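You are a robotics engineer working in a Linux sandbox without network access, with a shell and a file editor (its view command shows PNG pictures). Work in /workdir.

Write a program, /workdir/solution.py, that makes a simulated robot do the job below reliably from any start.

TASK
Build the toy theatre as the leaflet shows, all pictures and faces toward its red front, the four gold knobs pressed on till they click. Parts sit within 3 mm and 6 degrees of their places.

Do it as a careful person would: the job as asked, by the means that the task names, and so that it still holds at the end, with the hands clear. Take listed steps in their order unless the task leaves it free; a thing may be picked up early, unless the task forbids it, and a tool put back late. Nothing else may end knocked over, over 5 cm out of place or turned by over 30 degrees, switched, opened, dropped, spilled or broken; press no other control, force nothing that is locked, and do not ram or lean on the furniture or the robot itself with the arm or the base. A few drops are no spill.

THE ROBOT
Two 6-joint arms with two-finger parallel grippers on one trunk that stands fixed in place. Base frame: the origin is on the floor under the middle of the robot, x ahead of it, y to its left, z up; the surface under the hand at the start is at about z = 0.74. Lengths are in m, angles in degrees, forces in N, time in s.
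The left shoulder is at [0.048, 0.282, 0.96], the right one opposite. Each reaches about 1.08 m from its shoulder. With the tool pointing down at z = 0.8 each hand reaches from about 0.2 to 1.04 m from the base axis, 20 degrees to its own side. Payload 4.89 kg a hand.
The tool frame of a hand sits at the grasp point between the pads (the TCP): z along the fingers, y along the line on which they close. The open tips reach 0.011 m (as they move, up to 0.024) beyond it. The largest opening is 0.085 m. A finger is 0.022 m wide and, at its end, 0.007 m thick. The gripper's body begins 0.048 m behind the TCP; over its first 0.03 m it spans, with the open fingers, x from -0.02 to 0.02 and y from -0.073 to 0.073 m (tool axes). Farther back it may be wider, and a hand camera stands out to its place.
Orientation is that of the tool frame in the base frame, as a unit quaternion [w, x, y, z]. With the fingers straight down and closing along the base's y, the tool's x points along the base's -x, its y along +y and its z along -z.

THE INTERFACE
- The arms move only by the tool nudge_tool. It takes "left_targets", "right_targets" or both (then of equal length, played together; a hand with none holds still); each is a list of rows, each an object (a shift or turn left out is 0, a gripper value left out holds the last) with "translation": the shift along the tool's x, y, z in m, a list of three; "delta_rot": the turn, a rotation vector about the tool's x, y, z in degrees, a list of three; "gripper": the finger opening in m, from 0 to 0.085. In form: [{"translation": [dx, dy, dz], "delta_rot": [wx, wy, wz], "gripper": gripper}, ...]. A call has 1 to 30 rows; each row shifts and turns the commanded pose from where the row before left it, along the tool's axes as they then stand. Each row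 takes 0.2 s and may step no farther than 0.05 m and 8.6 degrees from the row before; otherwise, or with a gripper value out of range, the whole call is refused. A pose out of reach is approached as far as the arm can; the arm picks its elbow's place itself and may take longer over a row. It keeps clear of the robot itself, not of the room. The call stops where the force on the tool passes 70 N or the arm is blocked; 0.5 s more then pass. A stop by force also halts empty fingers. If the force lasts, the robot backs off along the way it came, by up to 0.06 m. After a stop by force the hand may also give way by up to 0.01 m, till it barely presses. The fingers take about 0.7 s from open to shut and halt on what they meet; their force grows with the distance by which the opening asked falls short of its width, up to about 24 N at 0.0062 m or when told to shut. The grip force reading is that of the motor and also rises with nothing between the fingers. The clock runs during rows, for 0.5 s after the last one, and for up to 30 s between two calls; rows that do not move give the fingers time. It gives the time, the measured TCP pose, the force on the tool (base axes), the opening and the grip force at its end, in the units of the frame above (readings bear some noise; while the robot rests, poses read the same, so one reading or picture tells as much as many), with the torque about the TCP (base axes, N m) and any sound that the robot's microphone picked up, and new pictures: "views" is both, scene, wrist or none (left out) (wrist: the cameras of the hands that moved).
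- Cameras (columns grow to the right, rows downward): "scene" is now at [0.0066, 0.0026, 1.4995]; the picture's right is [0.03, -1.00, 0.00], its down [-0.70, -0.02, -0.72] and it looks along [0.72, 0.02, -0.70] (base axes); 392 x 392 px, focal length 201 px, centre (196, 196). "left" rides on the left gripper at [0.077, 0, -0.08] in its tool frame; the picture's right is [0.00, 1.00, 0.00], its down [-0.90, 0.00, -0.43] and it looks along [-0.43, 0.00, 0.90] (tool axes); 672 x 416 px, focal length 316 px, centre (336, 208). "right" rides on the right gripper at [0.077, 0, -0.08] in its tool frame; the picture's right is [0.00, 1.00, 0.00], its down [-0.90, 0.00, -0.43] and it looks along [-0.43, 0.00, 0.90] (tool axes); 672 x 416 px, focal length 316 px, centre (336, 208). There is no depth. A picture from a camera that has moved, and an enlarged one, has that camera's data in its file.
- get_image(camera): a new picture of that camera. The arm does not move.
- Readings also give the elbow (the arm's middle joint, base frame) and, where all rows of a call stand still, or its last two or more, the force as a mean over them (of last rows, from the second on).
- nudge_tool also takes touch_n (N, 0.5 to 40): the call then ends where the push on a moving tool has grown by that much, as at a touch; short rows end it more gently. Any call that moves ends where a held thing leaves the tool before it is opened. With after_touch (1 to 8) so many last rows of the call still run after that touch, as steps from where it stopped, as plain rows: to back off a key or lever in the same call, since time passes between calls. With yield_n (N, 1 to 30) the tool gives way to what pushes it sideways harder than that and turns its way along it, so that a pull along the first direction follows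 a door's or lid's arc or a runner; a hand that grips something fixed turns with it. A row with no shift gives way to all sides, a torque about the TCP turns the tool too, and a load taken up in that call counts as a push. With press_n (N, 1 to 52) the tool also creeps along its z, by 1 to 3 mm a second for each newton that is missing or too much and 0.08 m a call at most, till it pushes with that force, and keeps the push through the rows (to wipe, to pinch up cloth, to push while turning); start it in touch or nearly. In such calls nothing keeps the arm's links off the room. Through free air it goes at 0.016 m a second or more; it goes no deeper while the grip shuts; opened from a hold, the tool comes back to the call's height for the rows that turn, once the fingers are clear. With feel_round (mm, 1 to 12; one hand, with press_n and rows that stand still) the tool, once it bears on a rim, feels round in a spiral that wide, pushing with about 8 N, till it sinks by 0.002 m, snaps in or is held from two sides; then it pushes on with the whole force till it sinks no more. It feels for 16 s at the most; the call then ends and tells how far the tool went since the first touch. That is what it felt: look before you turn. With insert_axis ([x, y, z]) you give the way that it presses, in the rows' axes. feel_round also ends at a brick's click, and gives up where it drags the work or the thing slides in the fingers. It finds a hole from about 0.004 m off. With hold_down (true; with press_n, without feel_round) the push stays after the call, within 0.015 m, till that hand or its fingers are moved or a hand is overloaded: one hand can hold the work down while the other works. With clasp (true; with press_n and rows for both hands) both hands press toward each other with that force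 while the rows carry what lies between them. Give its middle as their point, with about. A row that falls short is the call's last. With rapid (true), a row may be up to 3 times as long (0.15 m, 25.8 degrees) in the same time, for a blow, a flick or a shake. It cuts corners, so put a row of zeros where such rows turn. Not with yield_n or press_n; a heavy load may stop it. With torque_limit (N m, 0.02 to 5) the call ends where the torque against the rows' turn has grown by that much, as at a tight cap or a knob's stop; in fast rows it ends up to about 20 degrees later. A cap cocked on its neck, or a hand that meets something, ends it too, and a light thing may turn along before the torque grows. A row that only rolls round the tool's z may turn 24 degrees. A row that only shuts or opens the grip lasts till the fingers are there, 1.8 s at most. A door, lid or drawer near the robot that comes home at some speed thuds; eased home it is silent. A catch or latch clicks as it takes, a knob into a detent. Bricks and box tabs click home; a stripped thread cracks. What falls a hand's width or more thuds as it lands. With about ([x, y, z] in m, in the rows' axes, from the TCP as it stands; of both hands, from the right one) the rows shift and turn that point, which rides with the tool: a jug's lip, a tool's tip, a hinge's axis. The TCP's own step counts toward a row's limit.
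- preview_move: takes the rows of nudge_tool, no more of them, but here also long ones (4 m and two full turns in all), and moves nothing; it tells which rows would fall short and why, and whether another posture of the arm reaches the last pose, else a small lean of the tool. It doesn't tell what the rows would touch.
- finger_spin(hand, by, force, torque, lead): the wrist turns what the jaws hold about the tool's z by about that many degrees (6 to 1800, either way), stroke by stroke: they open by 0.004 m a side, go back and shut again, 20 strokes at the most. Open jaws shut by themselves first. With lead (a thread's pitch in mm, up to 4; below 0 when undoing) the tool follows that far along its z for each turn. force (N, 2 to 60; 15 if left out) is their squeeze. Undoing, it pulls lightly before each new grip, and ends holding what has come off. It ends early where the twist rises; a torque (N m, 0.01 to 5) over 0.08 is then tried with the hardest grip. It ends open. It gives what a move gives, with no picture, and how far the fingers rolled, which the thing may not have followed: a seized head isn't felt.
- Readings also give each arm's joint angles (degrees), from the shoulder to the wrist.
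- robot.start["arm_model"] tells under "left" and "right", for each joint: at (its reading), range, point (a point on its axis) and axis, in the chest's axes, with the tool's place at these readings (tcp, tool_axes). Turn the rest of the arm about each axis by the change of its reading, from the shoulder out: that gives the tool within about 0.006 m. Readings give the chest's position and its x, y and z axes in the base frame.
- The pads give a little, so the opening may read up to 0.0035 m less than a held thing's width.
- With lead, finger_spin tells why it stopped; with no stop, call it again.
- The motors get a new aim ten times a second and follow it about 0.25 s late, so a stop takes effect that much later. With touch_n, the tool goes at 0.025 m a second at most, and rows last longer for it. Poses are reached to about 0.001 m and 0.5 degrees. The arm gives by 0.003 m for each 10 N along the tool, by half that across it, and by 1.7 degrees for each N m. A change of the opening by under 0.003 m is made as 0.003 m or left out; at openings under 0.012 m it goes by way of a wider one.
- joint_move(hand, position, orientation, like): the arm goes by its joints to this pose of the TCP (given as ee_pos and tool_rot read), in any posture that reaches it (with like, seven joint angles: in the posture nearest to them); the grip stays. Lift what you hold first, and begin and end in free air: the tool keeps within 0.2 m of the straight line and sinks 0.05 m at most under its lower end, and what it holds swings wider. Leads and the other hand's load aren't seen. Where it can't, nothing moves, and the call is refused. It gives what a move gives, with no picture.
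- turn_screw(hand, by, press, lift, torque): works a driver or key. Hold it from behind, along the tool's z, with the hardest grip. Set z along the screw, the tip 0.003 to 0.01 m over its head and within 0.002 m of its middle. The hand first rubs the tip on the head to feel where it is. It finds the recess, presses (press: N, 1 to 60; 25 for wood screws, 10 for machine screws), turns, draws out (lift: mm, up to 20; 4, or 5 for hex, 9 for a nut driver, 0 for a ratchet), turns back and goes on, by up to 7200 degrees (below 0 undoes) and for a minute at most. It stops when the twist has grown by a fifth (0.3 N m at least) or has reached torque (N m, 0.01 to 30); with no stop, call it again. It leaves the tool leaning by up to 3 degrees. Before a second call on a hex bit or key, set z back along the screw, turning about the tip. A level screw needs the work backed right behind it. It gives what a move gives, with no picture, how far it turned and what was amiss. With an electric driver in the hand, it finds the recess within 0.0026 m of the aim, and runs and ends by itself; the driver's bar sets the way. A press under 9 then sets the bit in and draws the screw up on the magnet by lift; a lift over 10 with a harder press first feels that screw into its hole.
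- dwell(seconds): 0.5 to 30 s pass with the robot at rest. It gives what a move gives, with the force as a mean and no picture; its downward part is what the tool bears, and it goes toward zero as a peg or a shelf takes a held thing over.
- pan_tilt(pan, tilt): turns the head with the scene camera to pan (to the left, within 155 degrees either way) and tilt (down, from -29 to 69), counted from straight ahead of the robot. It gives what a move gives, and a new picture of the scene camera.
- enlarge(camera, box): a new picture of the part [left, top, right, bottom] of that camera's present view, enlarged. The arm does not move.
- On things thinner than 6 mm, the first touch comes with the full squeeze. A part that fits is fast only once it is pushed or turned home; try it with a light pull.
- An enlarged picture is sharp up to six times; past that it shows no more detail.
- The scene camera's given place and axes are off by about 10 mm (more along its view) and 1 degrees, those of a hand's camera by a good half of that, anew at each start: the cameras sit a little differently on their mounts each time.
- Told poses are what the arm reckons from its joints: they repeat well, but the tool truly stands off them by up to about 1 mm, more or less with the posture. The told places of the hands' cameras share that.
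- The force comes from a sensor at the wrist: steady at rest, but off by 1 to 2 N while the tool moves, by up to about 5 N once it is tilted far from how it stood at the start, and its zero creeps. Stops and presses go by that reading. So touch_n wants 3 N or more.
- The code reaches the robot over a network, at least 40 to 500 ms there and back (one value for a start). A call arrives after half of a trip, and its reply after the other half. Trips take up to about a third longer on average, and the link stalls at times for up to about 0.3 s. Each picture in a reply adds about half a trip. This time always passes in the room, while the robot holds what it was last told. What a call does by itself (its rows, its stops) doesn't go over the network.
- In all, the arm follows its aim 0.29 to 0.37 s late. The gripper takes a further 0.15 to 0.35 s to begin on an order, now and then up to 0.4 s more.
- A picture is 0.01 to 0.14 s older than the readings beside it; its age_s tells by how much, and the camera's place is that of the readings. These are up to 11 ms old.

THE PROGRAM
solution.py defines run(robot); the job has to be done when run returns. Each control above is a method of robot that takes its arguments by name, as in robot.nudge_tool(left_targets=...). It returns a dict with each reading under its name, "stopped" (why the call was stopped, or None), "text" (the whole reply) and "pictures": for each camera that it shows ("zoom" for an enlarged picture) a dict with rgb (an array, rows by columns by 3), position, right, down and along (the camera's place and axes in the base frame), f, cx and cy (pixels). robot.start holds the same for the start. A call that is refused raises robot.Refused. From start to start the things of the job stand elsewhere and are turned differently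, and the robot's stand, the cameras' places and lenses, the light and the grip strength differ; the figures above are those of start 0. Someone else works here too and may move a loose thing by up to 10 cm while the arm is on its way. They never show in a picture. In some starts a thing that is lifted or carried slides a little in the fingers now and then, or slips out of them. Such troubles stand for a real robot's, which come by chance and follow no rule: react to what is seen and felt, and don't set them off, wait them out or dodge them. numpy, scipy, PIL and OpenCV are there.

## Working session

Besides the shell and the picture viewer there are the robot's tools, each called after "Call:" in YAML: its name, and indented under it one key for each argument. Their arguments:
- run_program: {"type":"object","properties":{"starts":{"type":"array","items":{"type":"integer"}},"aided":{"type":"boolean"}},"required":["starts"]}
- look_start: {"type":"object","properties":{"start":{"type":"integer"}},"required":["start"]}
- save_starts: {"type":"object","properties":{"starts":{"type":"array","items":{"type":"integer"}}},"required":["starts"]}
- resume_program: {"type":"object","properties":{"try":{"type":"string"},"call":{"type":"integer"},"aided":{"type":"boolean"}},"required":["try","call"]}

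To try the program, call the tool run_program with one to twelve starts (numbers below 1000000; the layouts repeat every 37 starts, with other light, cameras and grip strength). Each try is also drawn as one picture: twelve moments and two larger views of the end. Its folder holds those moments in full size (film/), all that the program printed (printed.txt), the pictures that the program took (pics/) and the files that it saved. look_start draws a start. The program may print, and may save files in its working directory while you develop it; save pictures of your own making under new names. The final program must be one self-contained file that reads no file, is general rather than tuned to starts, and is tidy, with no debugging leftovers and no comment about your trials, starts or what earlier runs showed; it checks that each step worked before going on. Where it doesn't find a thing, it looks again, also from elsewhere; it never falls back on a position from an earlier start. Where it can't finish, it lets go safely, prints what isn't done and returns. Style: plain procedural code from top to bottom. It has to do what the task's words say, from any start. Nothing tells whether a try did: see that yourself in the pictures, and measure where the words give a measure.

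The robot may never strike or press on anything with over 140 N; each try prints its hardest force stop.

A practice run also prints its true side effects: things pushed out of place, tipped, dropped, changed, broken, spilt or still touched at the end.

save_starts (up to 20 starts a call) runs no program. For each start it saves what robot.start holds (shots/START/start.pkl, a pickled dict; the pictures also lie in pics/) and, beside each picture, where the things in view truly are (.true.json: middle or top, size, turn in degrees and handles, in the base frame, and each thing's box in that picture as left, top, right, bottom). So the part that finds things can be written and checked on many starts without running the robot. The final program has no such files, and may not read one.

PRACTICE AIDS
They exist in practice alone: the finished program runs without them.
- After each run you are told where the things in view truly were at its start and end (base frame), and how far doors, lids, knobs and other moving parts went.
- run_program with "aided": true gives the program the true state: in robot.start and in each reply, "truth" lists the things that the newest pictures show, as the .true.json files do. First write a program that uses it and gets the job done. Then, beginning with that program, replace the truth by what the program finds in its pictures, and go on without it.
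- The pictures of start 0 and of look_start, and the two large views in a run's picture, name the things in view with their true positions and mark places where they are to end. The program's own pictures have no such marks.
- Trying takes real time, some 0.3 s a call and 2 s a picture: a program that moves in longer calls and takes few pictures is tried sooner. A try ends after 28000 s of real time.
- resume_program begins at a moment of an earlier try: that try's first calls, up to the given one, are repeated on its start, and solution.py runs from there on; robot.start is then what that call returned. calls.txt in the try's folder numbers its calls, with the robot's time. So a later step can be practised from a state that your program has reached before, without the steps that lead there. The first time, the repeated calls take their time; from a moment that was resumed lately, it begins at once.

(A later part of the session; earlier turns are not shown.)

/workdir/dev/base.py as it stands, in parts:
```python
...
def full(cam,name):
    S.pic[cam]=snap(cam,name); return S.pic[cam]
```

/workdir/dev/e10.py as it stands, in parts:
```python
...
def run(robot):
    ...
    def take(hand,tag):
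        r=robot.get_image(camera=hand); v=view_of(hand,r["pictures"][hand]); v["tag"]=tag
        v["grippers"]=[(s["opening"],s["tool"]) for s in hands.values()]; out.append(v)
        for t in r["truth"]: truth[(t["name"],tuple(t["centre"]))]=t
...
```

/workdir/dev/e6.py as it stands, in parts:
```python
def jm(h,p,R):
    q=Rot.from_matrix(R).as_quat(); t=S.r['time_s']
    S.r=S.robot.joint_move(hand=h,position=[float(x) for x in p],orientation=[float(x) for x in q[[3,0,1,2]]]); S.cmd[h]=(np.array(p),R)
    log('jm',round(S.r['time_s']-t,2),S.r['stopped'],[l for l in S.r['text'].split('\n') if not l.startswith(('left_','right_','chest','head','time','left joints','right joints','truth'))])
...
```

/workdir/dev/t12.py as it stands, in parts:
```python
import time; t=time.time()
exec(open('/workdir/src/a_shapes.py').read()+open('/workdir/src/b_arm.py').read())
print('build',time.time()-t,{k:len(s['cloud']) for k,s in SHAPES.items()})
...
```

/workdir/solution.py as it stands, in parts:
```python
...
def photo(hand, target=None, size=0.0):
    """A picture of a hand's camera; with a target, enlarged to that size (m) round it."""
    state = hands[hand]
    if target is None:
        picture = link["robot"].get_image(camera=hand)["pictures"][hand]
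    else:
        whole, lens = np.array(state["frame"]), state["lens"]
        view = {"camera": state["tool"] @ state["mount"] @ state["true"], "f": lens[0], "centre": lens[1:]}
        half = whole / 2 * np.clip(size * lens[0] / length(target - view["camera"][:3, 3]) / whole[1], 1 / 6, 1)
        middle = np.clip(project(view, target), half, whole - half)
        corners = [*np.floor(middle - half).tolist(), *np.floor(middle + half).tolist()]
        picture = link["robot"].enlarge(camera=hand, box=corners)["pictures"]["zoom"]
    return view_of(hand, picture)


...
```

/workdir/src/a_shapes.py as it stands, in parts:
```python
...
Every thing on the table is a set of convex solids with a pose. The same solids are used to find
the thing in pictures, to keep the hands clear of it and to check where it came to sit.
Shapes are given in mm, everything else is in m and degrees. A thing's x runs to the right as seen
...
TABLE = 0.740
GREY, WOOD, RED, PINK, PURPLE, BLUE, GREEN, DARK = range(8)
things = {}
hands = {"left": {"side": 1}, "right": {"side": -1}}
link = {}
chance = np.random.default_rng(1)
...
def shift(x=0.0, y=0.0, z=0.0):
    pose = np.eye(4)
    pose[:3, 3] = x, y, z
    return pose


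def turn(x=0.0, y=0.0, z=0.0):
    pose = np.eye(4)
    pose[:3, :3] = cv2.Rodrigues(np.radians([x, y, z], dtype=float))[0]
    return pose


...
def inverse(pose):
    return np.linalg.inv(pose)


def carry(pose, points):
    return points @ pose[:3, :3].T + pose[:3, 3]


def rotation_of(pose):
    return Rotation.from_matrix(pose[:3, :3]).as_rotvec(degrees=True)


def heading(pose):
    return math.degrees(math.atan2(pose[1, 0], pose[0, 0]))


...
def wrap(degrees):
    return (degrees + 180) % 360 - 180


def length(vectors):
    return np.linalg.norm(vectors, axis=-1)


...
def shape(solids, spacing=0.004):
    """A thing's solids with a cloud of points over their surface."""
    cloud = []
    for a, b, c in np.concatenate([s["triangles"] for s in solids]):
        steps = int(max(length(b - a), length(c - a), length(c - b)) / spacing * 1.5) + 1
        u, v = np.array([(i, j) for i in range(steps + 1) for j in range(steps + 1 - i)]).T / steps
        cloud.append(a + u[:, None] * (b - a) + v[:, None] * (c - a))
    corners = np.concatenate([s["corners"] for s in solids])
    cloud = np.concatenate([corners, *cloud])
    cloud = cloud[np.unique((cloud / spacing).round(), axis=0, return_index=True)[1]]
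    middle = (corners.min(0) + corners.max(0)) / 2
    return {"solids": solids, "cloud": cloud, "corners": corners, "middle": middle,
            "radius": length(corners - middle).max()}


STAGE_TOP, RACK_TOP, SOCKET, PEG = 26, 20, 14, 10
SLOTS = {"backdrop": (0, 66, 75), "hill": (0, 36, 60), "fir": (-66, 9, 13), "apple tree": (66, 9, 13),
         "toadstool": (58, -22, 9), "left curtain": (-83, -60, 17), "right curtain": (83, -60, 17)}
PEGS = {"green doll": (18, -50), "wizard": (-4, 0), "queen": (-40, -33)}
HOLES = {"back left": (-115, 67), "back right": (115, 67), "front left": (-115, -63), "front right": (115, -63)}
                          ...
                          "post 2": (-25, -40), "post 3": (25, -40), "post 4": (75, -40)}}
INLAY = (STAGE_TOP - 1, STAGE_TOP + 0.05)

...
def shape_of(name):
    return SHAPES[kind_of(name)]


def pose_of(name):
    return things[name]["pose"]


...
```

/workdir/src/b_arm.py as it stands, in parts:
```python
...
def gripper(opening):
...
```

```bash
cd /workdir/src; python3 - <<'E'
s=open('a_shapes.py').read()
s=s.replace("INLAY = (STAGE_TOP - 1, STAGE_TOP + 0.05)","INLAY = (STAGE_TOP, STAGE_TOP + 0.05)")
open('a_shapes.py','w').write(s)
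E
cat > c_vision.py <<'E'
# ---------------------------------------------------------------- pictures

HUES = np.repeat([RED, WOOD, GREEN, BLUE, PURPLE, PINK, RED], [8, 24, 58, 34, 26, 23, 7]).astype(np.uint8)
TONES = np.array([[0.20, 0.20, 0.20], [0.75, -0.75, 0.0], [0.43, 0.43, -0.86]], np.float32)
PROBES = np.array([0, -1.5, 1.5, -4, 4, -9, 9])
DIRECTIONS = 8


def project(view, points):
    local = (points - view["camera"][:3, 3]) @ view["camera"][:3, :3]
    return local[..., :2] / np.maximum(local[..., 2:], 0.01) * view["f"] + view["centre"]


def rays_through(view, pixels):
    rays = np.concatenate([(pixels - view["centre"]) / view["f"], np.ones((len(pixels), 1))], 1)
    return rays / length(rays)[:, None] @ view["camera"][:3, :3].T


def in_frame(view, pixels, border=0):
    return ((pixels >= border) & (pixels <= np.array(view["image"].shape[1::-1]) - 1 - border)).all(-1)


def lookup(field, pixels, *layer):
    rows, columns = field.shape[:2]
    return field[(np.clip(pixels[..., 1] + 0.5, 0, rows - 1).astype(int),
                  np.clip(pixels[..., 0] + 0.5, 0, columns - 1).astype(int), *layer)]


def photo(hand, target=None, size=0.0):
    """A picture of a hand's camera; with a target, enlarged to that size (m) round it."""
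    state = hands[hand]
    if target is None:
        picture = link["robot"].get_image(camera=hand)["pictures"][hand]
    else:
        whole, lens = np.array(state["frame"]), state["lens"]
        view = {"camera": state["tool"] @ state["mount"] @ state["true"], "f": lens[0], "centre": lens[1:]}
        half = whole / 2 * np.clip(size * lens[0] / length(target - view["camera"][:3, 3]) / whole[1], 1 / 6, 1)
        middle = np.clip(project(view, target), half, whole - half)
        corners = [*np.floor(middle - half).tolist(), *np.floor(middle + half).tolist()]
        picture = link["robot"].enlarge(camera=hand, box=corners)["pictures"]["zoom"]
    return view_of(hand, picture)


def view_of(hand, picture):
    told = shift(*picture["position"])
    told[:3, :3] = Rotation.from_matrix(np.array([picture[k] for k in ("right", "down", "along")]).T).as_matrix()
    return {"hand": hand, "told": told, "camera": told @ hands[hand]["true"], "f": picture["f"],
            "centre": np.array([picture["cx"], picture["cy"]]) - 0.5, "image": np.array(picture["rgb"]),
            "grippers": [(gripper(state["opening"]), state["tool"]) for state in hands.values()]}


def develop(view):
    """Adds colour labels, tones, and the strength of edges by direction to a picture."""
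    if "labels" not in view:
        image = cv2.GaussianBlur(view["image"].astype(np.float32), (0, 0), 0.8) * hands[view["hand"]]["white"]
        hue, saturation, value = cv2.split(cv2.cvtColor(image, cv2.COLOR_RGB2HSV))
        view["labels"] = HUES[(hue / 2).astype(int) % 180]
        view["labels"][saturation < 0.27] = GREY
        view["labels"][value < 30] = DARK
        view["tones"], view["light"] = image @ TONES.T, cv2.blur(value, (9, 9)) + 25
        dx, dy = (cv2.Sobel(view["tones"], -1, i, 1 - i) / view["light"][..., None] / 8 for i in (1, 0))
        xx, xy, yy = (dx * dx).sum(2), (dx * dy).sum(2), (dy * dy).sum(2)
        layers = []
        for angle in np.arange(DIRECTIONS) * np.pi / DIRECTIONS:
            across = math.cos(2 * angle) * (xx - yy) + math.sin(2 * angle) * 2 * xy - 0.4 * (xx + yy)
            layers.append(cv2.dilate(np.minimum(np.sqrt(np.maximum(across, 0)) / 0.025, 1), np.ones((2, 2))))
        view["edges"] = np.dstack([cv2.GaussianBlur(layer, (0, 0), 1.0) for layer in layers]).astype(np.float16)
    return view


def cast(eye, rays, bodies):
    """Distance, colour and normal of what each ray meets first, and which of the bodies it is (-1: none)."""
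    depth = (eye[2] - TABLE) / np.maximum(-rays[:, 2], 1e-3)
    colour, owner = np.full(len(rays), GREY), np.full(len(rays), -1)
    normal = np.tile([0.0, 0.0, 1.0], (len(rays), 1))
    for index, (form, pose) in enumerate(bodies):
        start, ways = (eye - pose[:3, 3]) @ pose[:3, :3], rays @ pose[:3, :3] + 1e-12
        for piece in [form, *form["solids"]]:
            offset = piece["middle"] - start
            near = np.flatnonzero(offset @ offset - (ways @ offset) ** 2 < piece["radius"] ** 2)
            if piece is form and not len(near):
                break
            if piece is not form and len(near):
                slope = ways[near] @ piece["planes"][:, :3].T
                reach = -(piece["planes"] @ [*start, 1]) / slope
                entry = np.where(slope < 0, reach, -np.inf)
                first, face = entry.max(1), entry.argmax(1)
                hit = (first > 0) & (first < np.minimum(np.where(slope > 0, reach, np.inf).min(1), depth[near]))
                near, face = near[hit], face[hit]
                depth[near], colour[near], owner[near] = first[hit], piece["colours"][face], index
                normal[near] = piece["planes"][face, :3] @ pose[:3, :3].T
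    return depth, colour, normal, owner


def bodies_but(view, name):
    return [(shape_of(n), pose_of(n)) for n in things if n != name] + view["grippers"]


def template(view, name, pose, most=260):
    """Points on the thing's edges that this picture should show, and the colours beside them."""
    form, eye, lines = shape_of(name), view["camera"][:3, 3], []
    for piece in form["solids"]:
        facing = piece["planes"] @ [*carry(inverse(pose), eye), 1] > 0
        a, b, f, g = piece["edges"].T
        crease = (piece["planes"][f, :3] * piece["planes"][g, :3]).sum(1) < 0.5
        lines.append(piece["corners"][np.stack([a, b], 1)[(facing[f] != facing[g]) | (facing[f] & crease)]])
    lines = np.concatenate(lines)
    spans = length(lines[:, 1] - lines[:, 0])
    pitch = 2.0 * length(carry(pose, form["middle"]) - eye) / view["f"]
    along = np.arange(pitch / 2, spans.sum(), pitch)
    line = np.searchsorted(np.cumsum(spans), along)
    way = (lines[line, 1] - lines[line, 0]) / spans[line, None]
    points = lines[line, 1] - way * (np.cumsum(spans)[line] - along)[:, None]
    pixels = project(view, carry(pose, points))
    across = (project(view, carry(pose, points + way * 1e-4)) - pixels)[:, ::-1] * [1, -1]
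    across /= length(across)[:, None] + 1e-12
    keep = np.unique((pixels / 2.5).round(), axis=0, return_index=True)[1]
    keep = keep[in_frame(view, pixels[keep], 4)]
    total, keep = len(keep), chance.permutation(keep)[:2 * most]
    points, pixels, across = points[keep], pixels[keep], across[keep]
    probes = pixels[:, None] + across[:, None] * PROBES[:, None]
    bodies = [(form, pose), *bodies_but(view, name)]
    depth, colour, normal, owner = (part.reshape(len(keep), len(PROBES), *part.shape[1:]) for part in
                                    cast(eye, rays_through(view, probes.reshape(-1, 2)), bodies))
    distance = length(carry(pose, points) - eye)[:, None]
    hidden = ((owner > 0) & (depth < distance - 0.004)) | (owner >= len(bodies) - len(view["grippers"]))
    step = (np.abs(depth[:, 1] - depth[:, 2]) > 0.008) | ((normal[:, 1] * normal[:, 2]).sum(1) < 0.7)
    weight = np.where(colour[:, 1] != colour[:, 2], 1.0, 0.4 * step)
    shown = np.flatnonzero((weight > 0) & (depth[:, 0] > distance[:, 0] - 0.0004) & ~hidden[:, :5].any(1))
    inner = np.where(owner[:, 1] == 0, colour[:, 1], colour[:, 2])[:, None]
    sign = np.where(owner == 0, (colour != DARK) * 1, -1 * (colour != inner)) * ~hidden * (PROBES != 0)
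    size, shown = total * len(shown) / max(len(keep), 1), shown[:most]
    return {"view": view, "name": name, "points": points[shown], "across": across[shown], "weight": weight[shown],
            "colour": np.where(owner == 0, colour, inner)[shown], "sign": sign[shown], "size": size}


def likeness(sheets, poses):
    """For each pose, how well edges and colours agree with the pictures, from about 0 to 1."""
    total, sizes = np.zeros(len(poses)), 8.0
    for sheet in sheets:
        if len(sheet["points"]) < 6:
            continue
        view, across, sign = develop(sheet["view"]), sheet["across"], sheet["sign"]
        pixels = project(view, sheet["points"] @ poses[:, :3, :3].transpose(0, 2, 1) + poses[:, None, :3, 3])
        direction = (np.arctan2(across[:, 1], across[:, 0]) * DIRECTIONS / np.pi).round().astype(int) % DIRECTIONS
        edges = lookup(view["edges"], pixels, direction) @ sheet["weight"] / sheet["weight"].sum()
        point, probe = (index[::3] for index in np.nonzero(sign))
        same = lookup(view["labels"], pixels[:, point] + across[point] * PROBES[probe, None]) == sheet["colour"][point, probe]
        sign = sign[point, probe]
        colours = same @ (sign / np.where(sign > 0, (sign > 0).sum(), (sign < 0).sum() + 10))
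        total += math.sqrt(sheet["size"]) * (edges + colours) / 2
        sizes += math.sqrt(sheet["size"])
    return total / max(sizes - 8, 8)


def twisted(twists):
    """Poses from shifts (mm) and rotation vectors (degrees)."""
    poses = np.tile(np.eye(4), (len(twists), 1, 1))
    poses[:, :3, :3] = Rotation.from_rotvec(twists[:, 3:], degrees=True).as_matrix()
    poses[:, :3, 3] = twists[:, :3] / 1000
    return poses


def seek(name, views, pose, spread, pivot=np.eye(4)):
    """The likeliest pose near the given one and its likeness. The spread is about the pivot, in the thing's axes."""
    spread, centre = np.array(spread, float), np.zeros(6)
    width, sheets = spread, []
    for attempt, count in enumerate((900, 300, 200, 150, 150, 100, 100)):
        if attempt in (0, 3):
            sheets = [template(view, name, pose @ pivot @ twisted(centre[None])[0] @ inverse(pivot), 120) for view in views]
        twists = centre + width * chance.normal(size=(count, 6)) * (np.arange(count) > 0)[:, None]
        poses = pose @ pivot @ twisted(twists) @ inverse(pivot)
        scores = likeness(sheets, poses)
        order = np.argsort(0.004 * ((twists / (spread + 1e-9)) ** 2).sum(1) - scores)
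        centre, width = twists[order[0]], 0.5 * twists[order[:12]].std(0) + 0.25 * width
    return poses[order[0]], scores[order[0]]


def matches(view, name, pose, reach):
    """Where the picture shows the thing's edges, looked for within so many pixels."""
    sheet = template(view, name, pose)
    if len(sheet["points"]) < 6:
        return None
    pixels, steps = project(view, carry(pose, sheet["points"])), np.arange(-reach - 1.5, reach + 1.6, 0.5)
    along = sheet["across"][:, None, ::-1] * [1, -1]
    grid = (pixels[:, None] + sheet["across"][:, None] * steps[:, None])
    profile = sum(cv2.remap(develop(view)["tones"], (grid + k * along).astype(np.float32), None, cv2.INTER_LINEAR,
                            borderMode=cv2.BORDER_REPLICATE) for k in (-1.5, 0, 1.5)) / 3
    slope = length(profile[:, 4:] - profile[:, :-4]) / 2 / lookup(view["light"], pixels)[:, None]
    before, here, after, steps = slope[:, :-2], slope[:, 1:-1], slope[:, 2:], steps[3:-3]
    worth = np.minimum(here, 0.06) * ((here >= before) & (here >= after)) * np.exp(-(steps / reach) ** 2)
    best = np.arange(len(worth)), worth.argmax(1)
    offset = steps[best[1]] + 0.25 * ((after - before) / np.maximum(2 * here - before - after, 1e-9))[best].clip(-1, 1)
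    weight = sheet["weight"] * np.clip(here[best] / 0.025 - 0.2, 0, 1) * (worth[best] > 0)
    return {**sheet, "pixels": pixels + sheet["across"] * offset[:, None], "weight": weight}


def unknown(spread, names=(), views=(), pivot=np.eye(4)):
    """A small move, shared by things (about the first one's pivot) or by cameras (each in its own axes)."""
    return {"spread": np.array(spread, float), "names": names, "views": views, "pivot": pivot, "moved": np.zeros(6)}


def solve(found, unknowns, slack, rounds=4):
    """Moves things and cameras so that the edges fit; returns the standard errors of the unknowns."""
    spread = np.concatenate([u["spread"] for u in unknowns])
    scale = spread * np.tile([0.001] * 3 + [math.pi / 180] * 3, len(unknowns))
    for _ in range(rounds):
        normal = np.eye(len(spread))
        pull = -np.concatenate([u["moved"] for u in unknowns]) / (spread + 1e-12)
        for match in filter(None, found):
            view, points = match["view"], carry(pose_of(match["name"]), match["points"])
            miss = ((match["pixels"] - project(view, points)) * match["across"]).sum(1)
            slope = np.stack([((project(view, points + 1e-6 * e) - project(view, points)) * match["across"]).sum(1)
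                              for e in np.eye(3)], 1) * 1e6
            rows = np.zeros((len(miss), len(unknowns), 6))
            for k, u in enumerate(unknowns):
                sign = (match["name"] in u["names"]) - any(view is v for v in u["views"])
                if sign:
                    frame = pose_of(u["names"][0]) @ u["pivot"] if sign > 0 else view["camera"]
                    local = slope @ frame[:3, :3]
                    rows[:, k] = sign * np.hstack([local, np.cross(carry(inverse(frame), points), local)])
            rows = rows.reshape(len(miss), -1) * scale
            weight = match["weight"] / (1 + (miss / slack) ** 2) ** 2 * 0.25
            normal += rows.T * weight @ rows
            pull += rows.T @ (weight * miss)
        for u, step in zip(unknowns, (np.linalg.solve(normal, pull) * spread).reshape(-1, 6)):
            u["moved"] += step
            if u["names"]:
                frame = pose_of(u["names"][0]) @ u["pivot"]
                for name in u["names"]:
                    things[name]["pose"] = frame @ twisted(step[None])[0] @ inverse(frame) @ pose_of(name)
            for view in u["views"]:
                view["camera"] = view["camera"] @ twisted(step[None])[0]
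    return (np.sqrt(np.diag(np.linalg.inv(normal))) * spread).reshape(-1, 6)


def adjust(views, names, unknowns, reaches=(6, 4, 3)):
    for reach in reaches:
        errors = solve([matches(view, name, pose_of(name), reach) for view in views for name in names],
                       unknowns, reach / 2)
    return errors


def seen(name, views):
    return likeness([template(view, name, pose_of(name)) for view in views], pose_of(name)[None])[0]


# ---------------------------------------------------------------- finding things on the table

CELL = 0.003
PLAN = np.stack(np.meshgrid(np.arange(0.2, 1.25, CELL), np.arange(-0.7, 0.7, CELL), indexing="ij"), -1)


def plan_view(views, height, colour, without=None):
    """For each cell of the table at that height: the share of the pictures that show the colour there."""
    points = np.concatenate([PLAN, np.full((*PLAN.shape[:2], 1), height)], -1)
    votes, looks = np.zeros(PLAN.shape[:2], np.float32), np.full(PLAN.shape[:2], 0.05, np.float32)
    for view in views:
        pixels = project(view, points)
        label = lookup(develop(view)["labels"], pixels)
        weight = in_frame(view, pixels) * (label != DARK) * ((view["camera"][2, 3] - height) / length(points - view["camera"][:3, 3])) ** 2
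        votes += weight * (label == colour)
        looks += weight
    return votes / looks


def candidates(name, views, rest, angles, count):
    """Poses at which the thing, resting so, fits the plan view best."""
    form = shape_of(name)
    rest = shift(*-carry(rest, form["middle"])[:2], TABLE - carry(rest, form["corners"])[:, 2].min()) @ rest
    steps = np.arange(-int(form["radius"] / CELL) - 5, int(form["radius"] / CELL) + 6) * CELL
    rays = np.stack([*np.meshgrid(steps, steps, indexing="ij"), np.full((len(steps),) * 2, -10.0)], -1).reshape(-1, 3)
    depth, colour, _, owner = cast(np.array([0, 0, TABLE + 10]), rays / length(rays)[:, None], [(form, rest)])
    main = form["colour"]
    inside = (owner == 0).reshape(len(steps), -1).astype(np.float32)
    ring = cv2.dilate(inside, np.ones((9, 9))) - inside
    plan = plan_view(views, TABLE + min(np.median(10 - depth[owner == 0]), 0.026), main)
    kernel, middle = inside / inside.sum() - 0.7 * ring / ring.sum(), (len(steps) - 1) / 2
    fits = np.stack([cv2.filter2D(plan, -1, cv2.warpAffine(
        kernel, cv2.getRotationMatrix2D((middle, middle), angle, 1), kernel.shape)) for angle in angles])
    best, poses = fits.max(0), []
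    for _ in range(count):
        cell = np.unravel_index(best.argmax(), best.shape)
        if best[cell] < 0.12:
            break
        poses.append(shift(*PLAN[cell]) @ turn(z=angles[fits[:, cell[0], cell[1]].argmax()]) @ rest)
        best[length(PLAN - PLAN[cell]) < max(0.018, 0.4 * form["radius"])] = 0
    return poses
E
python3 - <<'E'
s=open('/workdir/src/a_shapes.py').read()
s=s.replace('''    return {"solids": solids, "cloud": cloud, "corners": corners, "middle": middle,
            "radius": length(corners - middle).max()}''','''    return {"solids": solids, "cloud": cloud, "corners": corners, "middle": middle,
            "radius": length(corners - middle).max(), "colour": solids[0]["colours"][0]}''')
open('/workdir/src/a_shapes.py','w').write(s)
E
cat > ../dev/lib.py <<'E'
import pickle,sys,time,glob,os
os.environ.setdefault('OMP_NUM_THREADS','1')
for _f in sorted(glob.glob('/workdir/src/[a-y]_*.py')): exec(compile(open(_f).read(),_f,'exec'))
np.set_printoptions(precision=3,suppress=True,linewidth=170)
STARTS=[0,1,2,3,6,7,9,12,13,14,16,18]
def load(s):
    d=pickle.load(open(f'/workdir/runs/013_start{s}/data.pkl','rb'))
    things.clear()
    for h in hands.values(): h['true']=np.eye(4); h['white']=np.ones(3,np.float32)
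    for v in d['views']: v['grippers']=[(gripper(o),t) for o,t in v['grippers']]
    return d['views'],d['truth']
PAL=np.array([[160,160,160],[230,170,80],[255,0,0],[255,120,200],[130,0,200],[0,80,255],[0,180,0],[0,0,0]],np.uint8)
def draw(view,names,sc=1,crop=None):
    im=cv2.resize(view['image'],None,fx=sc,fy=sc,interpolation=cv2.INTER_CUBIC); allp=[]
    for n in names:
        sh=template(view,n,pose_of(n),600)
        p=(project(view,carry(pose_of(n),sh['points']))+.5)*sc-.5; allp.append(p)
        for q,w in zip(p,sh['weight']):
            cv2.circle(im,(int(round(q[0]*16)),int(round(q[1]*16))),10 if sc>1 else 4,(0,255,255) if w>.5 else (255,255,0),-1,cv2.LINE_8,4)
    if crop:
        c=np.concatenate(allp); c=(c.min(0)+c.max(0))/2 if len(c) else np.array([0,0])
        im=cv2.getRectSubPix(im,crop,(float(round(c[0]))+.5*(1-crop[0]%2),float(round(c[1]))+.5*(1-crop[1]%2)))
    return im
def sheet(ims,cols,f='/workdir/pics/m.png',sc=1):
    ims=list(ims); h=max(i.shape[0] for i in ims); w=max(i.shape[1] for i in ims)
    ims=[cv2.copyMakeBorder(i,0,h-i.shape[0],0,w-i.shape[1],0) for i in ims]
    while len(ims)%cols: ims.append(ims[0]*0)
    m=np.vstack([np.hstack(ims[i:i+cols]) for i in range(0,len(ims),cols)])
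    if sc!=1: m=cv2.resize(m,None,fx=sc,fy=sc,interpolation=cv2.INTER_AREA)
    cv2.imwrite(f,m[:,:,::-1])
E
cat > ../dev/v1.py <<'E'
from lib import *
ims=[]
for s in STARTS:
    V,T=load(s)
    for h in hands:
        px=np.concatenate([v['image'][::4,::4].reshape(-1,3) for v in V if v['hand']==h]).astype(float)
        g=px[(px.min(1)>60)&(px.min(1)>0.8*px.max(1))]; m=np.median(g/g.mean(1,keepdims=True),0); hands[h]['white']=(1/m).astype(np.float32)
        print(s,h,m,np.median(g),end=' | ')
    print()
    ims+= [V[3]['image'],PAL[develop(V[3])['labels']]]
sheet(ims,4,sc=.6)
E
cd ../dev; python3 v1.py
```

```text
0 left [1.019 1.003 0.978] 123.0 | 0 right [1.045 0.994 0.961] 127.0 | 
1 left [1.011 1.    0.989] 131.0 | 1 right [1.    1.    1.003] 123.0 | 
2 left [1.026 1.006 0.967] 132.0 | 2 right [0.957 1.015 1.028] 142.0 | 
3 left [1.023 0.998 0.977] 143.0 | 3 right [1.024 1.008 0.969] 136.0 | 
6 left [1.02  1.003 0.978] 126.0 | 6 right [1.011 1.003 0.988] 124.0 | 
7 left [1.003 1.008 0.988] 150.0 | 7 right [1.047 1.005 0.948] 133.0 | 
9 left [0.991 1.009 1.002] 117.0 | 9 right [0.992 1.014 0.996] 103.0 | 
12 left [1.029 1.    0.972] 116.0 | 12 right [1.033 1.003 0.964] 141.0 | 
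13 left [1.003 1.007 0.989] 121.0 | 13 right [1.052 0.998 0.95 ] 116.0 | 
14 left [1.02  1.005 0.974] 124.0 | 14 right [1.031 1.003 0.967] 111.0 | 
16 left [1.009 1.004 0.985] 152.0 | 16 right [1.027 0.997 0.976] 140.0 | 
18 left [0.998 1.004 0.998] 142.0 | 18 right [1.022 1.002 0.977] 133.0 | 
```

View /workdir/pics/m.png

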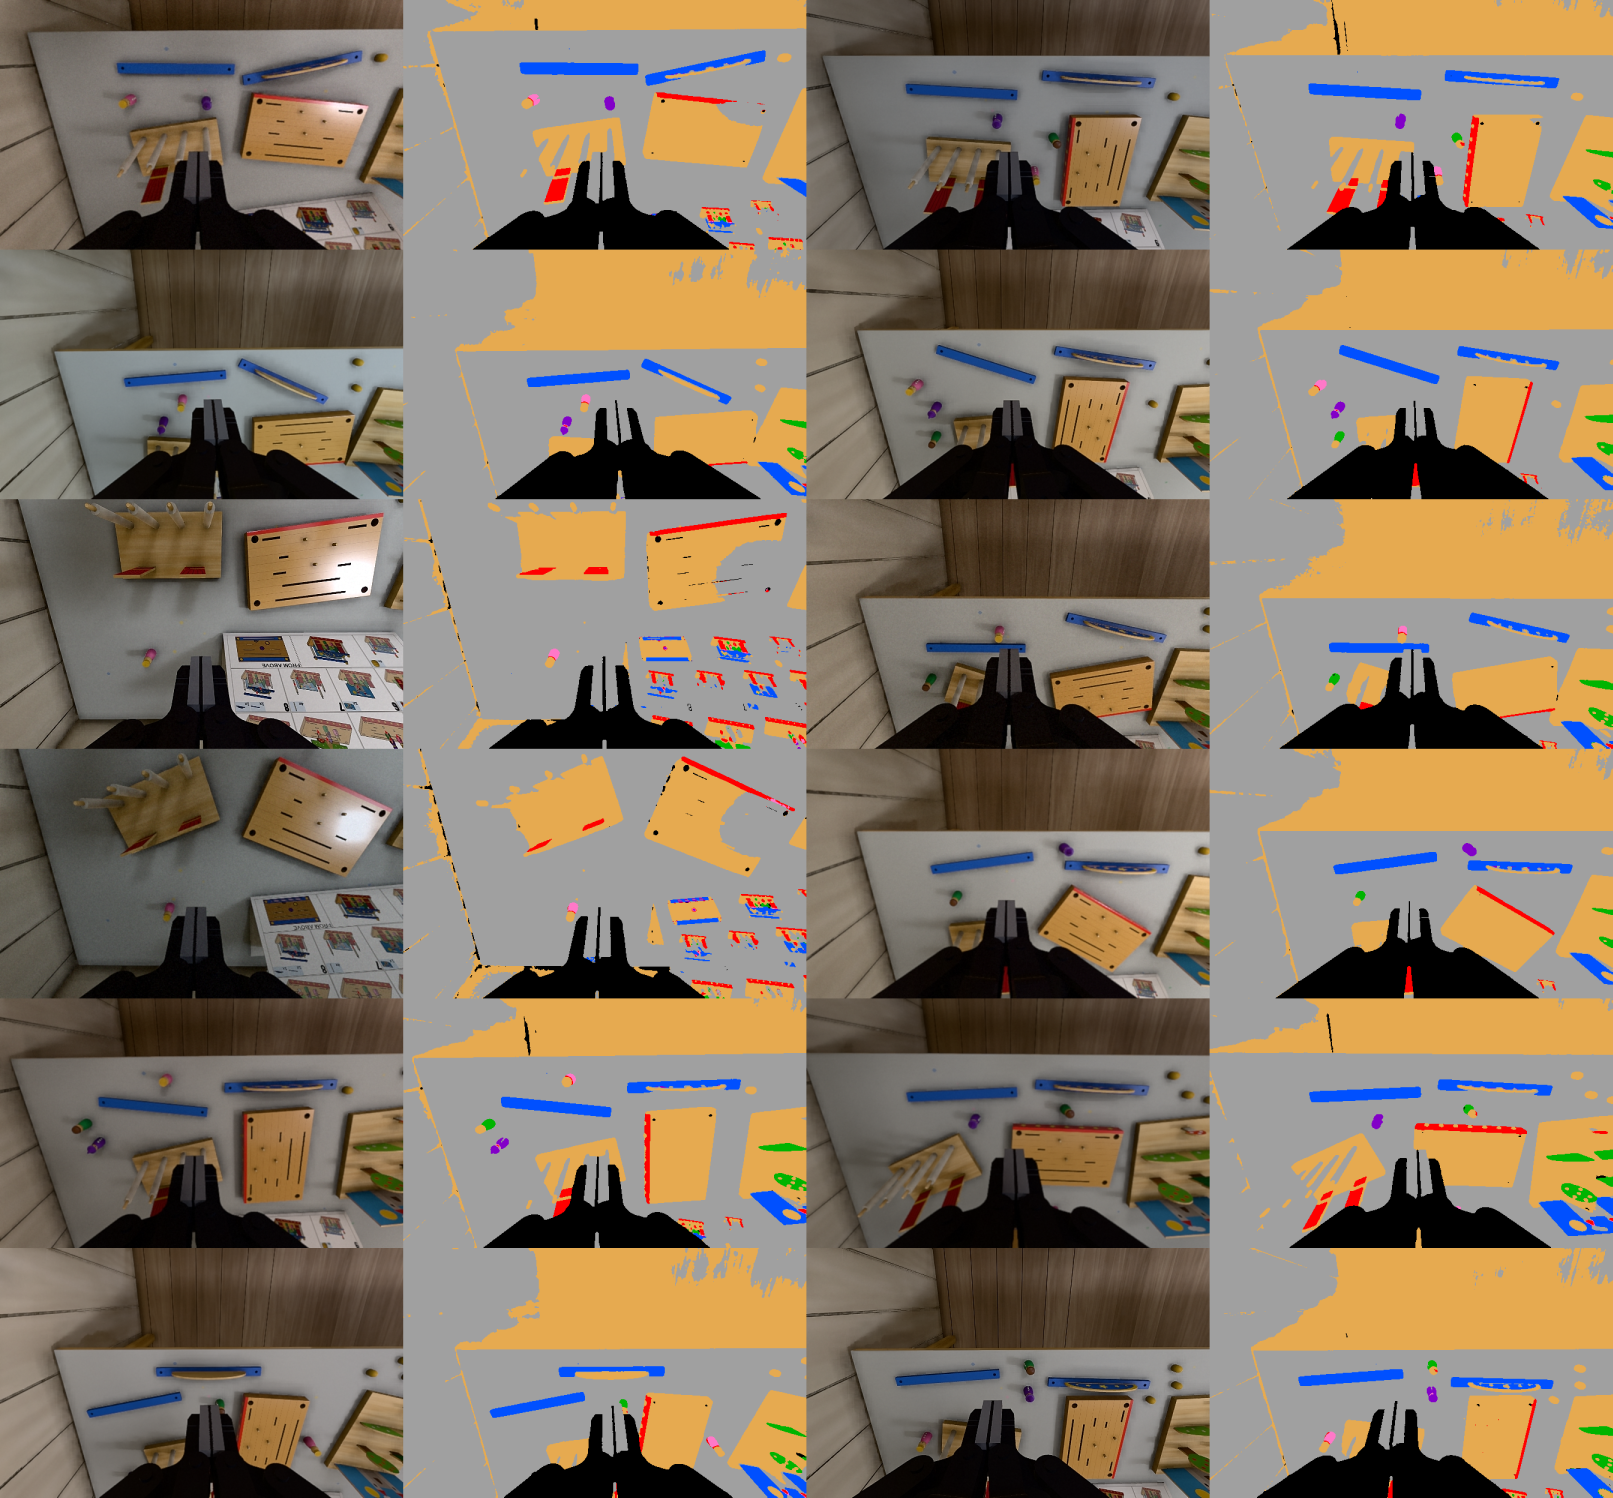

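```bash
cd /workdir/src; cat >> c_vision.py <<'E'


def size_in(view, name, pose):
    return template(view, name, pose, 40)["size"]


def find_stage(views):
    """The stage, by the picture that shows it best: the cameras are not yet known well enough to agree."""
    found = []
    for pose in candidates("stage", views, np.eye(4), np.arange(0, 180, 4), 4):
        view = max(views, key=lambda v: size_in(v, "stage", pose))
        found += [seek("stage", [view], pose @ turn(z=flip), (8, 8, 3, 0, 0, 2)) for flip in (0, 180)]
    return max(found, key=lambda f: f[1], default=(None, 0))


def calibrate(views):
    """Works out how each camera really sits on its hand, from pictures of the stage."""
    for spread in ((9, 9, 5, 0.5, 0.5, 1.5), (3, 3, 2, 0.3, 0.3, 0.7)):
        stage, found = pose_of("stage"), []
        for view in views:
            if size_in(view, "stage", stage) > 100:
                things["stage"]["pose"], score = seek("stage", [view], stage, spread)
                adjust([view], ["stage"], [unknown((6, 6, 6, 1.5, 1.5, 2), ["stage"])])
                if seen("stage", [view]) > 0.55:
                    found.append(matches(view, "stage", pose_of("stage"), 3))
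        things["stage"]["pose"] = stage
        for view in views:
            view["camera"] = view["told"] @ hands[view["hand"]]["true"]
        mounts = [unknown((10, 10, 10, 1, 1, 1), views=[v for v in views if v["hand"] == hand]) for hand in hands]
        for slack in (100, 5, 1.5):
            errors = solve(found, [unknown((30, 30, 0, 0, 0, 5), ["stage"]), *mounts], slack)
        for hand, mount in zip(hands, mounts):
            hands[hand]["true"] = inverse(mount["views"][0]["told"]) @ mount["views"][0]["camera"]
    return errors
E
cat > ../dev/v2.py <<'E'
from lib import *
def white(V):
    for h in hands:
        px=np.concatenate([v['image'][::4,::4].reshape(-1,3) for v in V if v['hand']==h]).astype(float)
        g=px[(px.min(1)>60)&(px.min(1)>0.8*px.max(1))]; m=np.median(g/g.mean(1,keepdims=True),0); hands[h]['white']=(1/m).astype(np.float32)
if __name__=='__main__':
  out={}
  for s in map(int,sys.argv[1:]) if sys.argv[1:] else STARTS:
    V,T=load(s); white(V); t=time.time()
    tr=[x for x in T if x['name']=='theatre stage'][0]
    P,sc=find_stage(V[:6]); things['stage']={'pose':P}; t1=time.time()-t
    e0=(P[:2,3]-tr['centre'][:2])*1000,wrap(heading(P)-tr['yaw'])
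    err=calibrate(V); P=pose_of('stage')
    print(s,f'{sc:.2f} first',e0[0].round(),round(e0[1],1),'cal',((P[:2,3]-tr['centre'][:2])*1000).round(1),round(wrap(heading(P)-tr['yaw']),1),'t %.1f %.1f'%(t1,time.time()-t),'seen',np.array([seen('stage',[v]) for v in V]).round(2))
    print('     ',[np.r_[h['true'][:3,3]*1000,rotation_of(h['true'])].round(1) for h in hands.values()],err[1].round(2))
    out[s]=(P,{h:(hands[h]['true'],hands[h]['white']) for h in hands})
  if not sys.argv[1:]: pickle.dump(out,open('cal13.pkl','wb'))
  sheet([draw(v,['stage']) for v in V[6:12]],2)
E
cd ../dev; python3 v2.py
```

```text
0 0.97 first [-7.  6.] -1.3 cal [0.3 0.3] -0.3 t 0.8 2.7 seen [0.94 0.93 0.95 0.82 0.93 0.76 0.81 0.87 0.94 0.86 0.78 0.89 0.87 0.85]
      [array([-4.1,  1.7, -9.1, -0.5,  0.4, -0.5]), array([ 2.6, -1.9, 14. ,  0.1, -0.1,  0.7])] [0.47 0.53 0.34 0.08 0.07 0.05]
1 0.87 first [-4.  1.] 0.2 cal [-0.7 -1.8] 0.3 t 0.7 2.6 seen [0.93 0.95 0.98 0.92 0.95 0.83 0.89 0.9  0.95 0.91 0.88 0.94 0.91 0.86]
      [array([-3.8,  4.7, -3.9, -0. , -0.1, -0.7]), array([-0.4, -1. ,  3.4, -0.4,  0.2, -0. ])] [0.41 0.53 0.31 0.09 0.06 0.05]
2 0.82 first [-3.  6.] 1.3 cal [ 0.7 -0.8] 0.2 t 0.8 2.5 seen [0.   0.34 0.89 0.84 0.95 0.82 0.92 0.88 0.93 0.88 0.86 0.87 0.81 0.87]
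      [array([-2.2, -1.1, -9. ,  0.5,  0.3,  0.7]), array([-5.9, -0.9, -0.5, -0.1, -0.2,  0.7])] [0.53 0.56 0.33 0.09 0.08 0.08]
3 0.96 first [6. 6.] 0.1 cal [0.7 0.7] 0.2 t 0.8 2.5 seen [0.93 0.86 0.91 0.95 0.92 0.85 0.91 0.83 0.9  0.89 0.79 0.87 0.83 0.92]
      [array([-5.9, -4.2, -2.1,  0.2, -0. , -0.1]), array([ -3.7,  -5.1, -15.3,  -0.6,   0.1,   0.3])] [0.37 0.43 0.29 0.07 0.05 0.05]
6 0.71 first [ 4. -8.] 1.1 cal [ 0.2 -0.2] 0.3 t 0.8 2.5 seen [0.95 0.84 0.94 0.83 0.   0.33 0.71 0.84 0.8  0.89 0.84 0.87 0.86 0.85]
      [array([-1.7,  7. , -1.1, -0.3, -0. , -0.3]), array([-0.2,  3.3,  5.1,  1. ,  0.3,  0.3])] [0.42 0.57 0.32 0.1  0.07 0.07]
7 0.96 first [ -0. -10.] -0.3 cal [ 1.3 -1. ] -0.1 t 0.8 2.6 seen [0.   0.53 0.94 0.93 0.94 0.82 0.96 0.85 0.88 0.95 0.85 0.88 0.81 0.77]
      [array([ 2. ,  0.6, -3.1, -0.1,  0.8,  0.2]), array([ 1.1,  1.9,  4.5, -0.3, -0.6, -0.1])] [0.52 0.64 0.27 0.1  0.08 0.07]
9 0.98 first [-2.  3.] 0.3 cal [-1.3 -1.3] 0.3 t 0.8 2.5 seen [0.94 0.95 0.93 0.8  0.85 0.54 0.81 0.81 0.91 0.88 0.88 0.93 0.89 0.82]
      [array([-2.7,  1.3,  1.1, -0. , -0.3,  0. ]), array([ 3.1, -1.7, 11.7,  0.1, -0.1, -0.4])] [0.43 0.55 0.31 0.09 0.07 0.06]
12 0.97 first [ 5. -4.] -0.0 cal [-0.2  0.9] 0.5 t 0.8 2.6 seen [0.93 0.   0.95 0.95 0.95 0.89 0.92 0.87 0.84 0.91 0.9  0.91 0.94 0.85]
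      [array([-0.7, -4.3, -1.4,  0.3,  0.5, -0.2]), array([  2. ,   1.1, -13.2,   0.4,  -0.2,  -0.2])] [0.45 0.51 0.25 0.08 0.07 0.06]
13 0.98 first [-2. -6.] -0.5 cal [-0.9 -1.5] -0.4 t 0.8 2.7 seen [0.93 0.97 0.96 0.95 0.96 0.89 0.88 0.92 0.94 0.86 0.87 0.91 0.91 0.91]
      [array([ 9.2, -2.3,  1.3, -0.1, -0.4, -0.6]), array([ 4.8, -3.3,  2.5, -0.1,  0.2,  0.8])] [0.34 0.44 0.29 0.07 0.05 0.05]
14 0.96 first [-0.  2.] 0.3 cal [-0.2  0.5] 0.4 t 0.8 2.6 seen [0.93 0.3  0.93 0.92 0.93 0.9  0.9  0.84 0.94 0.9  0.85 0.86 0.86 0.84]
      [array([ 0.8,  2.8,  4.1,  0.6, -0.4, -0.4]), array([-2.3,  4. ,  4.1,  0.4, -0.3, -0.7])] [0.37 0.48 0.28 0.08 0.06 0.05]
16 0.95 first [1. 9.] 0.1 cal [-0.2 -0.1] -0.0 t 0.8 2.5 seen [0.77 0.   0.95 0.94 0.96 0.92 0.84 0.85 0.92 0.89 0.86 0.89 0.89 0.83]
      [array([-5.7,  4.9, -3.5, -0.3, -0.1, -0.1]), array([-3.4, -0.8, -1.3,  0.2, -0.5,  0.2])] [0.41 0.56 0.31 0.09 0.06 0.05]
18 0.97 first [ 2. -3.] -0.3 cal [-0.3  2. ] 0.0 t 0.8 2.5 seen [0.   0.88 0.9  0.91 0.94 0.87 0.88 0.91 0.94 0.87 0.8  0.85 0.88 0.84]
      [array([ 0.6, -1.5, -5.4, -0.1,  0.5,  0.1]), array([9.5, 0.9, 2.7, 0.3, 0.1, 0. ])] [0.45 0.64 0.32 0.11 0.06 0.06]
```

```bash
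cd /workdir/dev; cat >> lib.py <<'E'
def loadcal(s):
    V,T=load(s); P,H=pickle.load(open('/workdir/dev/cal13.pkl','rb'))[s]
    for h in hands: hands[h]['true'],hands[h]['white']=H[h]
    for v in V: v['camera']=v['told']@hands[v['hand']]['true']
    things['stage']={'pose':P}
    return V,T
def offsets(m):
    "per matched point: local point, local 3D shift (mm, in the local xy plane or z) that explains the miss"
    v=m['view']; P=pose_of(m['name']); X=carry(P,m['points']); miss=((m['pixels']-project(v,X))*m['across']).sum(1)
    g=np.stack([((project(v,X+1e-6*P[:3,k])-project(v,X))*m['across']).sum(1) for k in range(3)],1)*1e3
    return m['points']*1000,miss,g,m['weight']
E
cat > v3.py <<'E'
from lib import *
R=[];info=[]
for s in STARTS:
    V,T=loadcal(s); P=pose_of('stage')
    for v in V[6:]:
        things['stage']['pose']=P
        adjust([v],['stage'],[unknown((2,2,2,.5,.5,.5),['stage'])],(3,3))
        D=inverse(P)@pose_of('stage'); info.append(np.r_[D[:3,3]*1000,rotation_of(D)])
        for k in range(3): R.append(offsets(matches(v,'stage',pose_of('stage'),3)))
print('per view dev',np.mean(info,0),np.std(info,0))
X,miss,g,w=(np.concatenate(a) for a in zip(*R)); print('rms px',np.sqrt(np.average(miss**2,weights=w)), np.median(np.abs(miss)))
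def rep(n,sel,ax):
    sel=sel&(w>.3)&(np.abs(g[:,ax])>.5)
    if sel.sum()>10: return f'{n}:{np.median(miss[sel]/g[sel,ax]):+.2f}'
    return f'{n}:--'
top=X[:,2]>25.9; e=lambda a,b:np.abs(a-b)<.05
print([rep(f'x{x}',top&e(X[:,0],x),0) for x in(-130,130)],[rep(f'y{y}',top&e(X[:,1],y),1) for y in(-80,-74,80)])
bot=X[:,2]<.01
print('foot',[rep(f'x{x}',bot&e(X[:,0],x),0) for x in(-130,130)],[rep(f'y{y}',bot&e(X[:,1],y),1) for y in(-80,80)])
for n,(x,y,h) in SLOTS.items():
    inn=top&(np.abs(X[:,0]-x)<h+.4)&(np.abs(X[:,1]-y)<2.3)
    print(n,rep('y-',inn&e(X[:,1],y-2.2),1),rep('y+',inn&e(X[:,1],y+2.2),1),rep('x-',inn&e(X[:,0],x-h-.3),0),rep('x+',inn&e(X[:,0],x+h+.3),0))
for n,(x,y) in {**HOLES,**PEGS}.items():
    d=X[:,:2]-[x,y]; sel=top&(length(d)<7.1)&(w>.2); u=d[sel]/length(d[sel])[:,None]
    A=np.c_[g[sel,:2],(g[sel,:2]*u).sum(1)]; print(n,np.linalg.lstsq(A,miss[sel],rcond=None)[0],sel.sum())
sheet([draw(v,['stage'],2,(900,600)) for v in V[8:12:2]],2)
E
python3 v3.py
```

```text
per view dev [-0.002  0.021 -0.122  0.344 -0.044 -0.005] [0.694 0.495 0.935 0.377 0.203 0.124]
rms px 1.120636087927879 0.590466305601776
['x-130:-0.17', 'x130:+0.16'] ['y-80:+0.72', 'y-74:+1.53', 'y80:+1.57']
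foot ['x-130:+0.08', 'x130:-0.12'] ['y-80:+1.15', 'y80:+0.66']
backdrop y-:-0.03 y+:-0.40 x-:+0.09 x+:-0.11
hill y-:-0.13 y+:-0.55 x-:+0.03 x+:+0.08
fir y-:-0.36 y+:-0.85 x-:-0.04 x+:-0.29
apple tree y-:-0.34 y+:-0.69 x-:+0.27 x+:-0.05
toadstool y-:-0.45 y+:-1.11 x-:+0.23 x+:+0.04
left curtain y-:-0.43 y+:-1.57 x-:-0.21 x+:-0.48
right curtain y-:-0.44 y+:-1.35 x-:+0.34 x+:+0.19
back left [-0.299 -0.323 -0.322] 1290
back right [ 0.281 -0.215 -0.252] 1273
front left [-0.44  -1.277 -0.341] 1119
front right [ 0.526 -1.082 -0.329] 1162
green doll [ 0.037 -0.424 -0.507] 797
wizard [-0.075 -0.456 -0.479] 698
queen [-0.098 -0.569 -0.497] 819
```

View /workdir/pics/m.png

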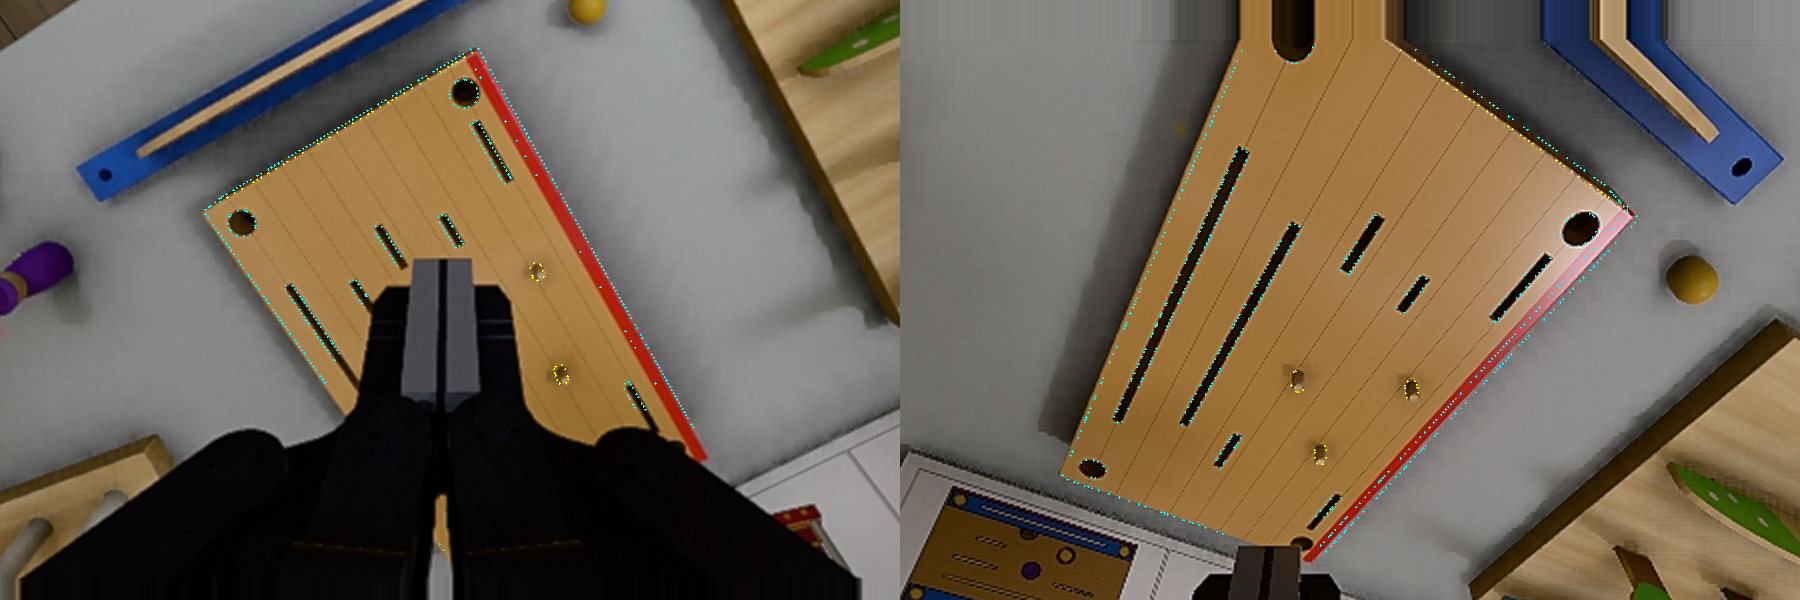

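```bash
cd /workdir/dev; python3 - <<'E'
s=open('/workdir/src/a_shapes.py').read()
a=s.index('SLOTS = {'); b=s.index('IN_RACK')
s=s[:a]+'''SLOTS = {"backdrop": (0, 64, 75), "hill": (0, 34, 60), "fir": (-66, 7, 13), "apple tree": (66, 7, 13),
         "toadstool": (58, -24, 9), "left curtain": (-83, -62, 17), "right curtain": (83, -62, 17)}
PEGS = {"green doll": (18, -52), "wizard": (-4, -2), "queen": (-40, -35)}
HOLES = {"back left": (-115, 65), "back right": (115, 65), "front left": (-115, -65), "front right": (115, -65)}
'''+s[b:]
open('/workdir/src/a_shapes.py','w').write(s)
E
python3 v2.py | grep -v '^   ' | cut -c1-70; python3 v3.py
```

```text
0 0.97 first [-5.  5.] -0.8 cal [1.9 0.3] -0.3 t 0.9 3.0 seen [0.88 0.
1 0.99 first [-5.  6.] -0.2 cal [-0.5 -0.4] 0.4 t 0.8 3.0 seen [0.79 0
2 0.85 first [-6.  4.] 0.3 cal [-0.9 -0.5] 0.3 t 0.8 2.8 seen [0.   0.
3 0.86 first [ 4. -2.] 0.2 cal [ 0.4 -0.9] 0.2 t 0.8 2.8 seen [0.84 0.
6 0.96 first [-9.  4.] 0.8 cal [ 1.4 -0.2] 0.3 t 0.8 2.7 seen [0.98 0.
7 0.85 first [-5.  3.] -0.7 cal [ 0.1 -1.4] -0.2 t 0.8 2.8 seen [0.   
9 0.98 first [-1.  4.] 0.4 cal [-0.2 -2.1] 0.3 t 0.9 2.8 seen [0.95 0.
12 0.96 first [ 5. -3.] -0.4 cal [0.6 0.5] 0.6 t 0.8 2.8 seen [0.83 0.
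13 0.98 first [-2. -5.] -0.7 cal [-0.8  0. ] -0.3 t 0.9 3.1 seen [0.97
14 0.97 first [ 4. -0.] -0.2 cal [0.7 0.4] 0.4 t 0.9 2.9 seen [0.93 0.
16 0.99 first [-7.  8.] 0.1 cal [-0.3  1.2] -0.0 t 0.8 2.7 seen [0.89 
18 0.97 first [ 2. -4.] -0.3 cal [-0.3  0.5] -0.0 t 0.7 2.5 seen [0.  
per view dev [-0.071 -0.079 -0.042  0.044 -0.022  0.001] [0.708 0.65  0.557 0.149 0.111 0.062]
rms px 0.5127907247562432 0.24486045538784323
['x-130:-0.04', 'x130:+0.04'] ['y-80:-0.17', 'y-74:+0.70', 'y80:-0.08']
foot ['x-130:+0.09', 'x130:-0.20'] ['y-80:-0.04', 'y80:-0.28']
backdrop y-:+0.28 y+:-0.10 x-:-0.01 x+:-0.05
hill y-:+0.17 y+:-0.25 x-:+0.05 x+:-0.11
fir y-:+0.06 y+:-0.37 x-:-0.00 x+:-0.29
apple tree y-:+0.07 y+:-0.35 x-:+0.24 x+:+0.03
toadstool y-:-0.04 y+:-0.47 x-:+0.27 x+:-0.04
left curtain y-:-0.26 y+:-0.61 x-:-0.01 x+:-0.31
right curtain y-:-0.26 y+:-0.59 x-:+0.28 x+:+0.00
back left [-0.261  0.129 -0.309] 1362
back right [ 0.26   0.148 -0.266] 1276
front left [-0.312 -0.415 -0.282] 1115
front right [ 0.24  -0.403 -0.289] 1118
green doll [-0.001 -0.186 -0.536] 848
wizard [-0.068 -0.054 -0.505] 774
queen [-0.057 -0.107 -0.557] 766
```

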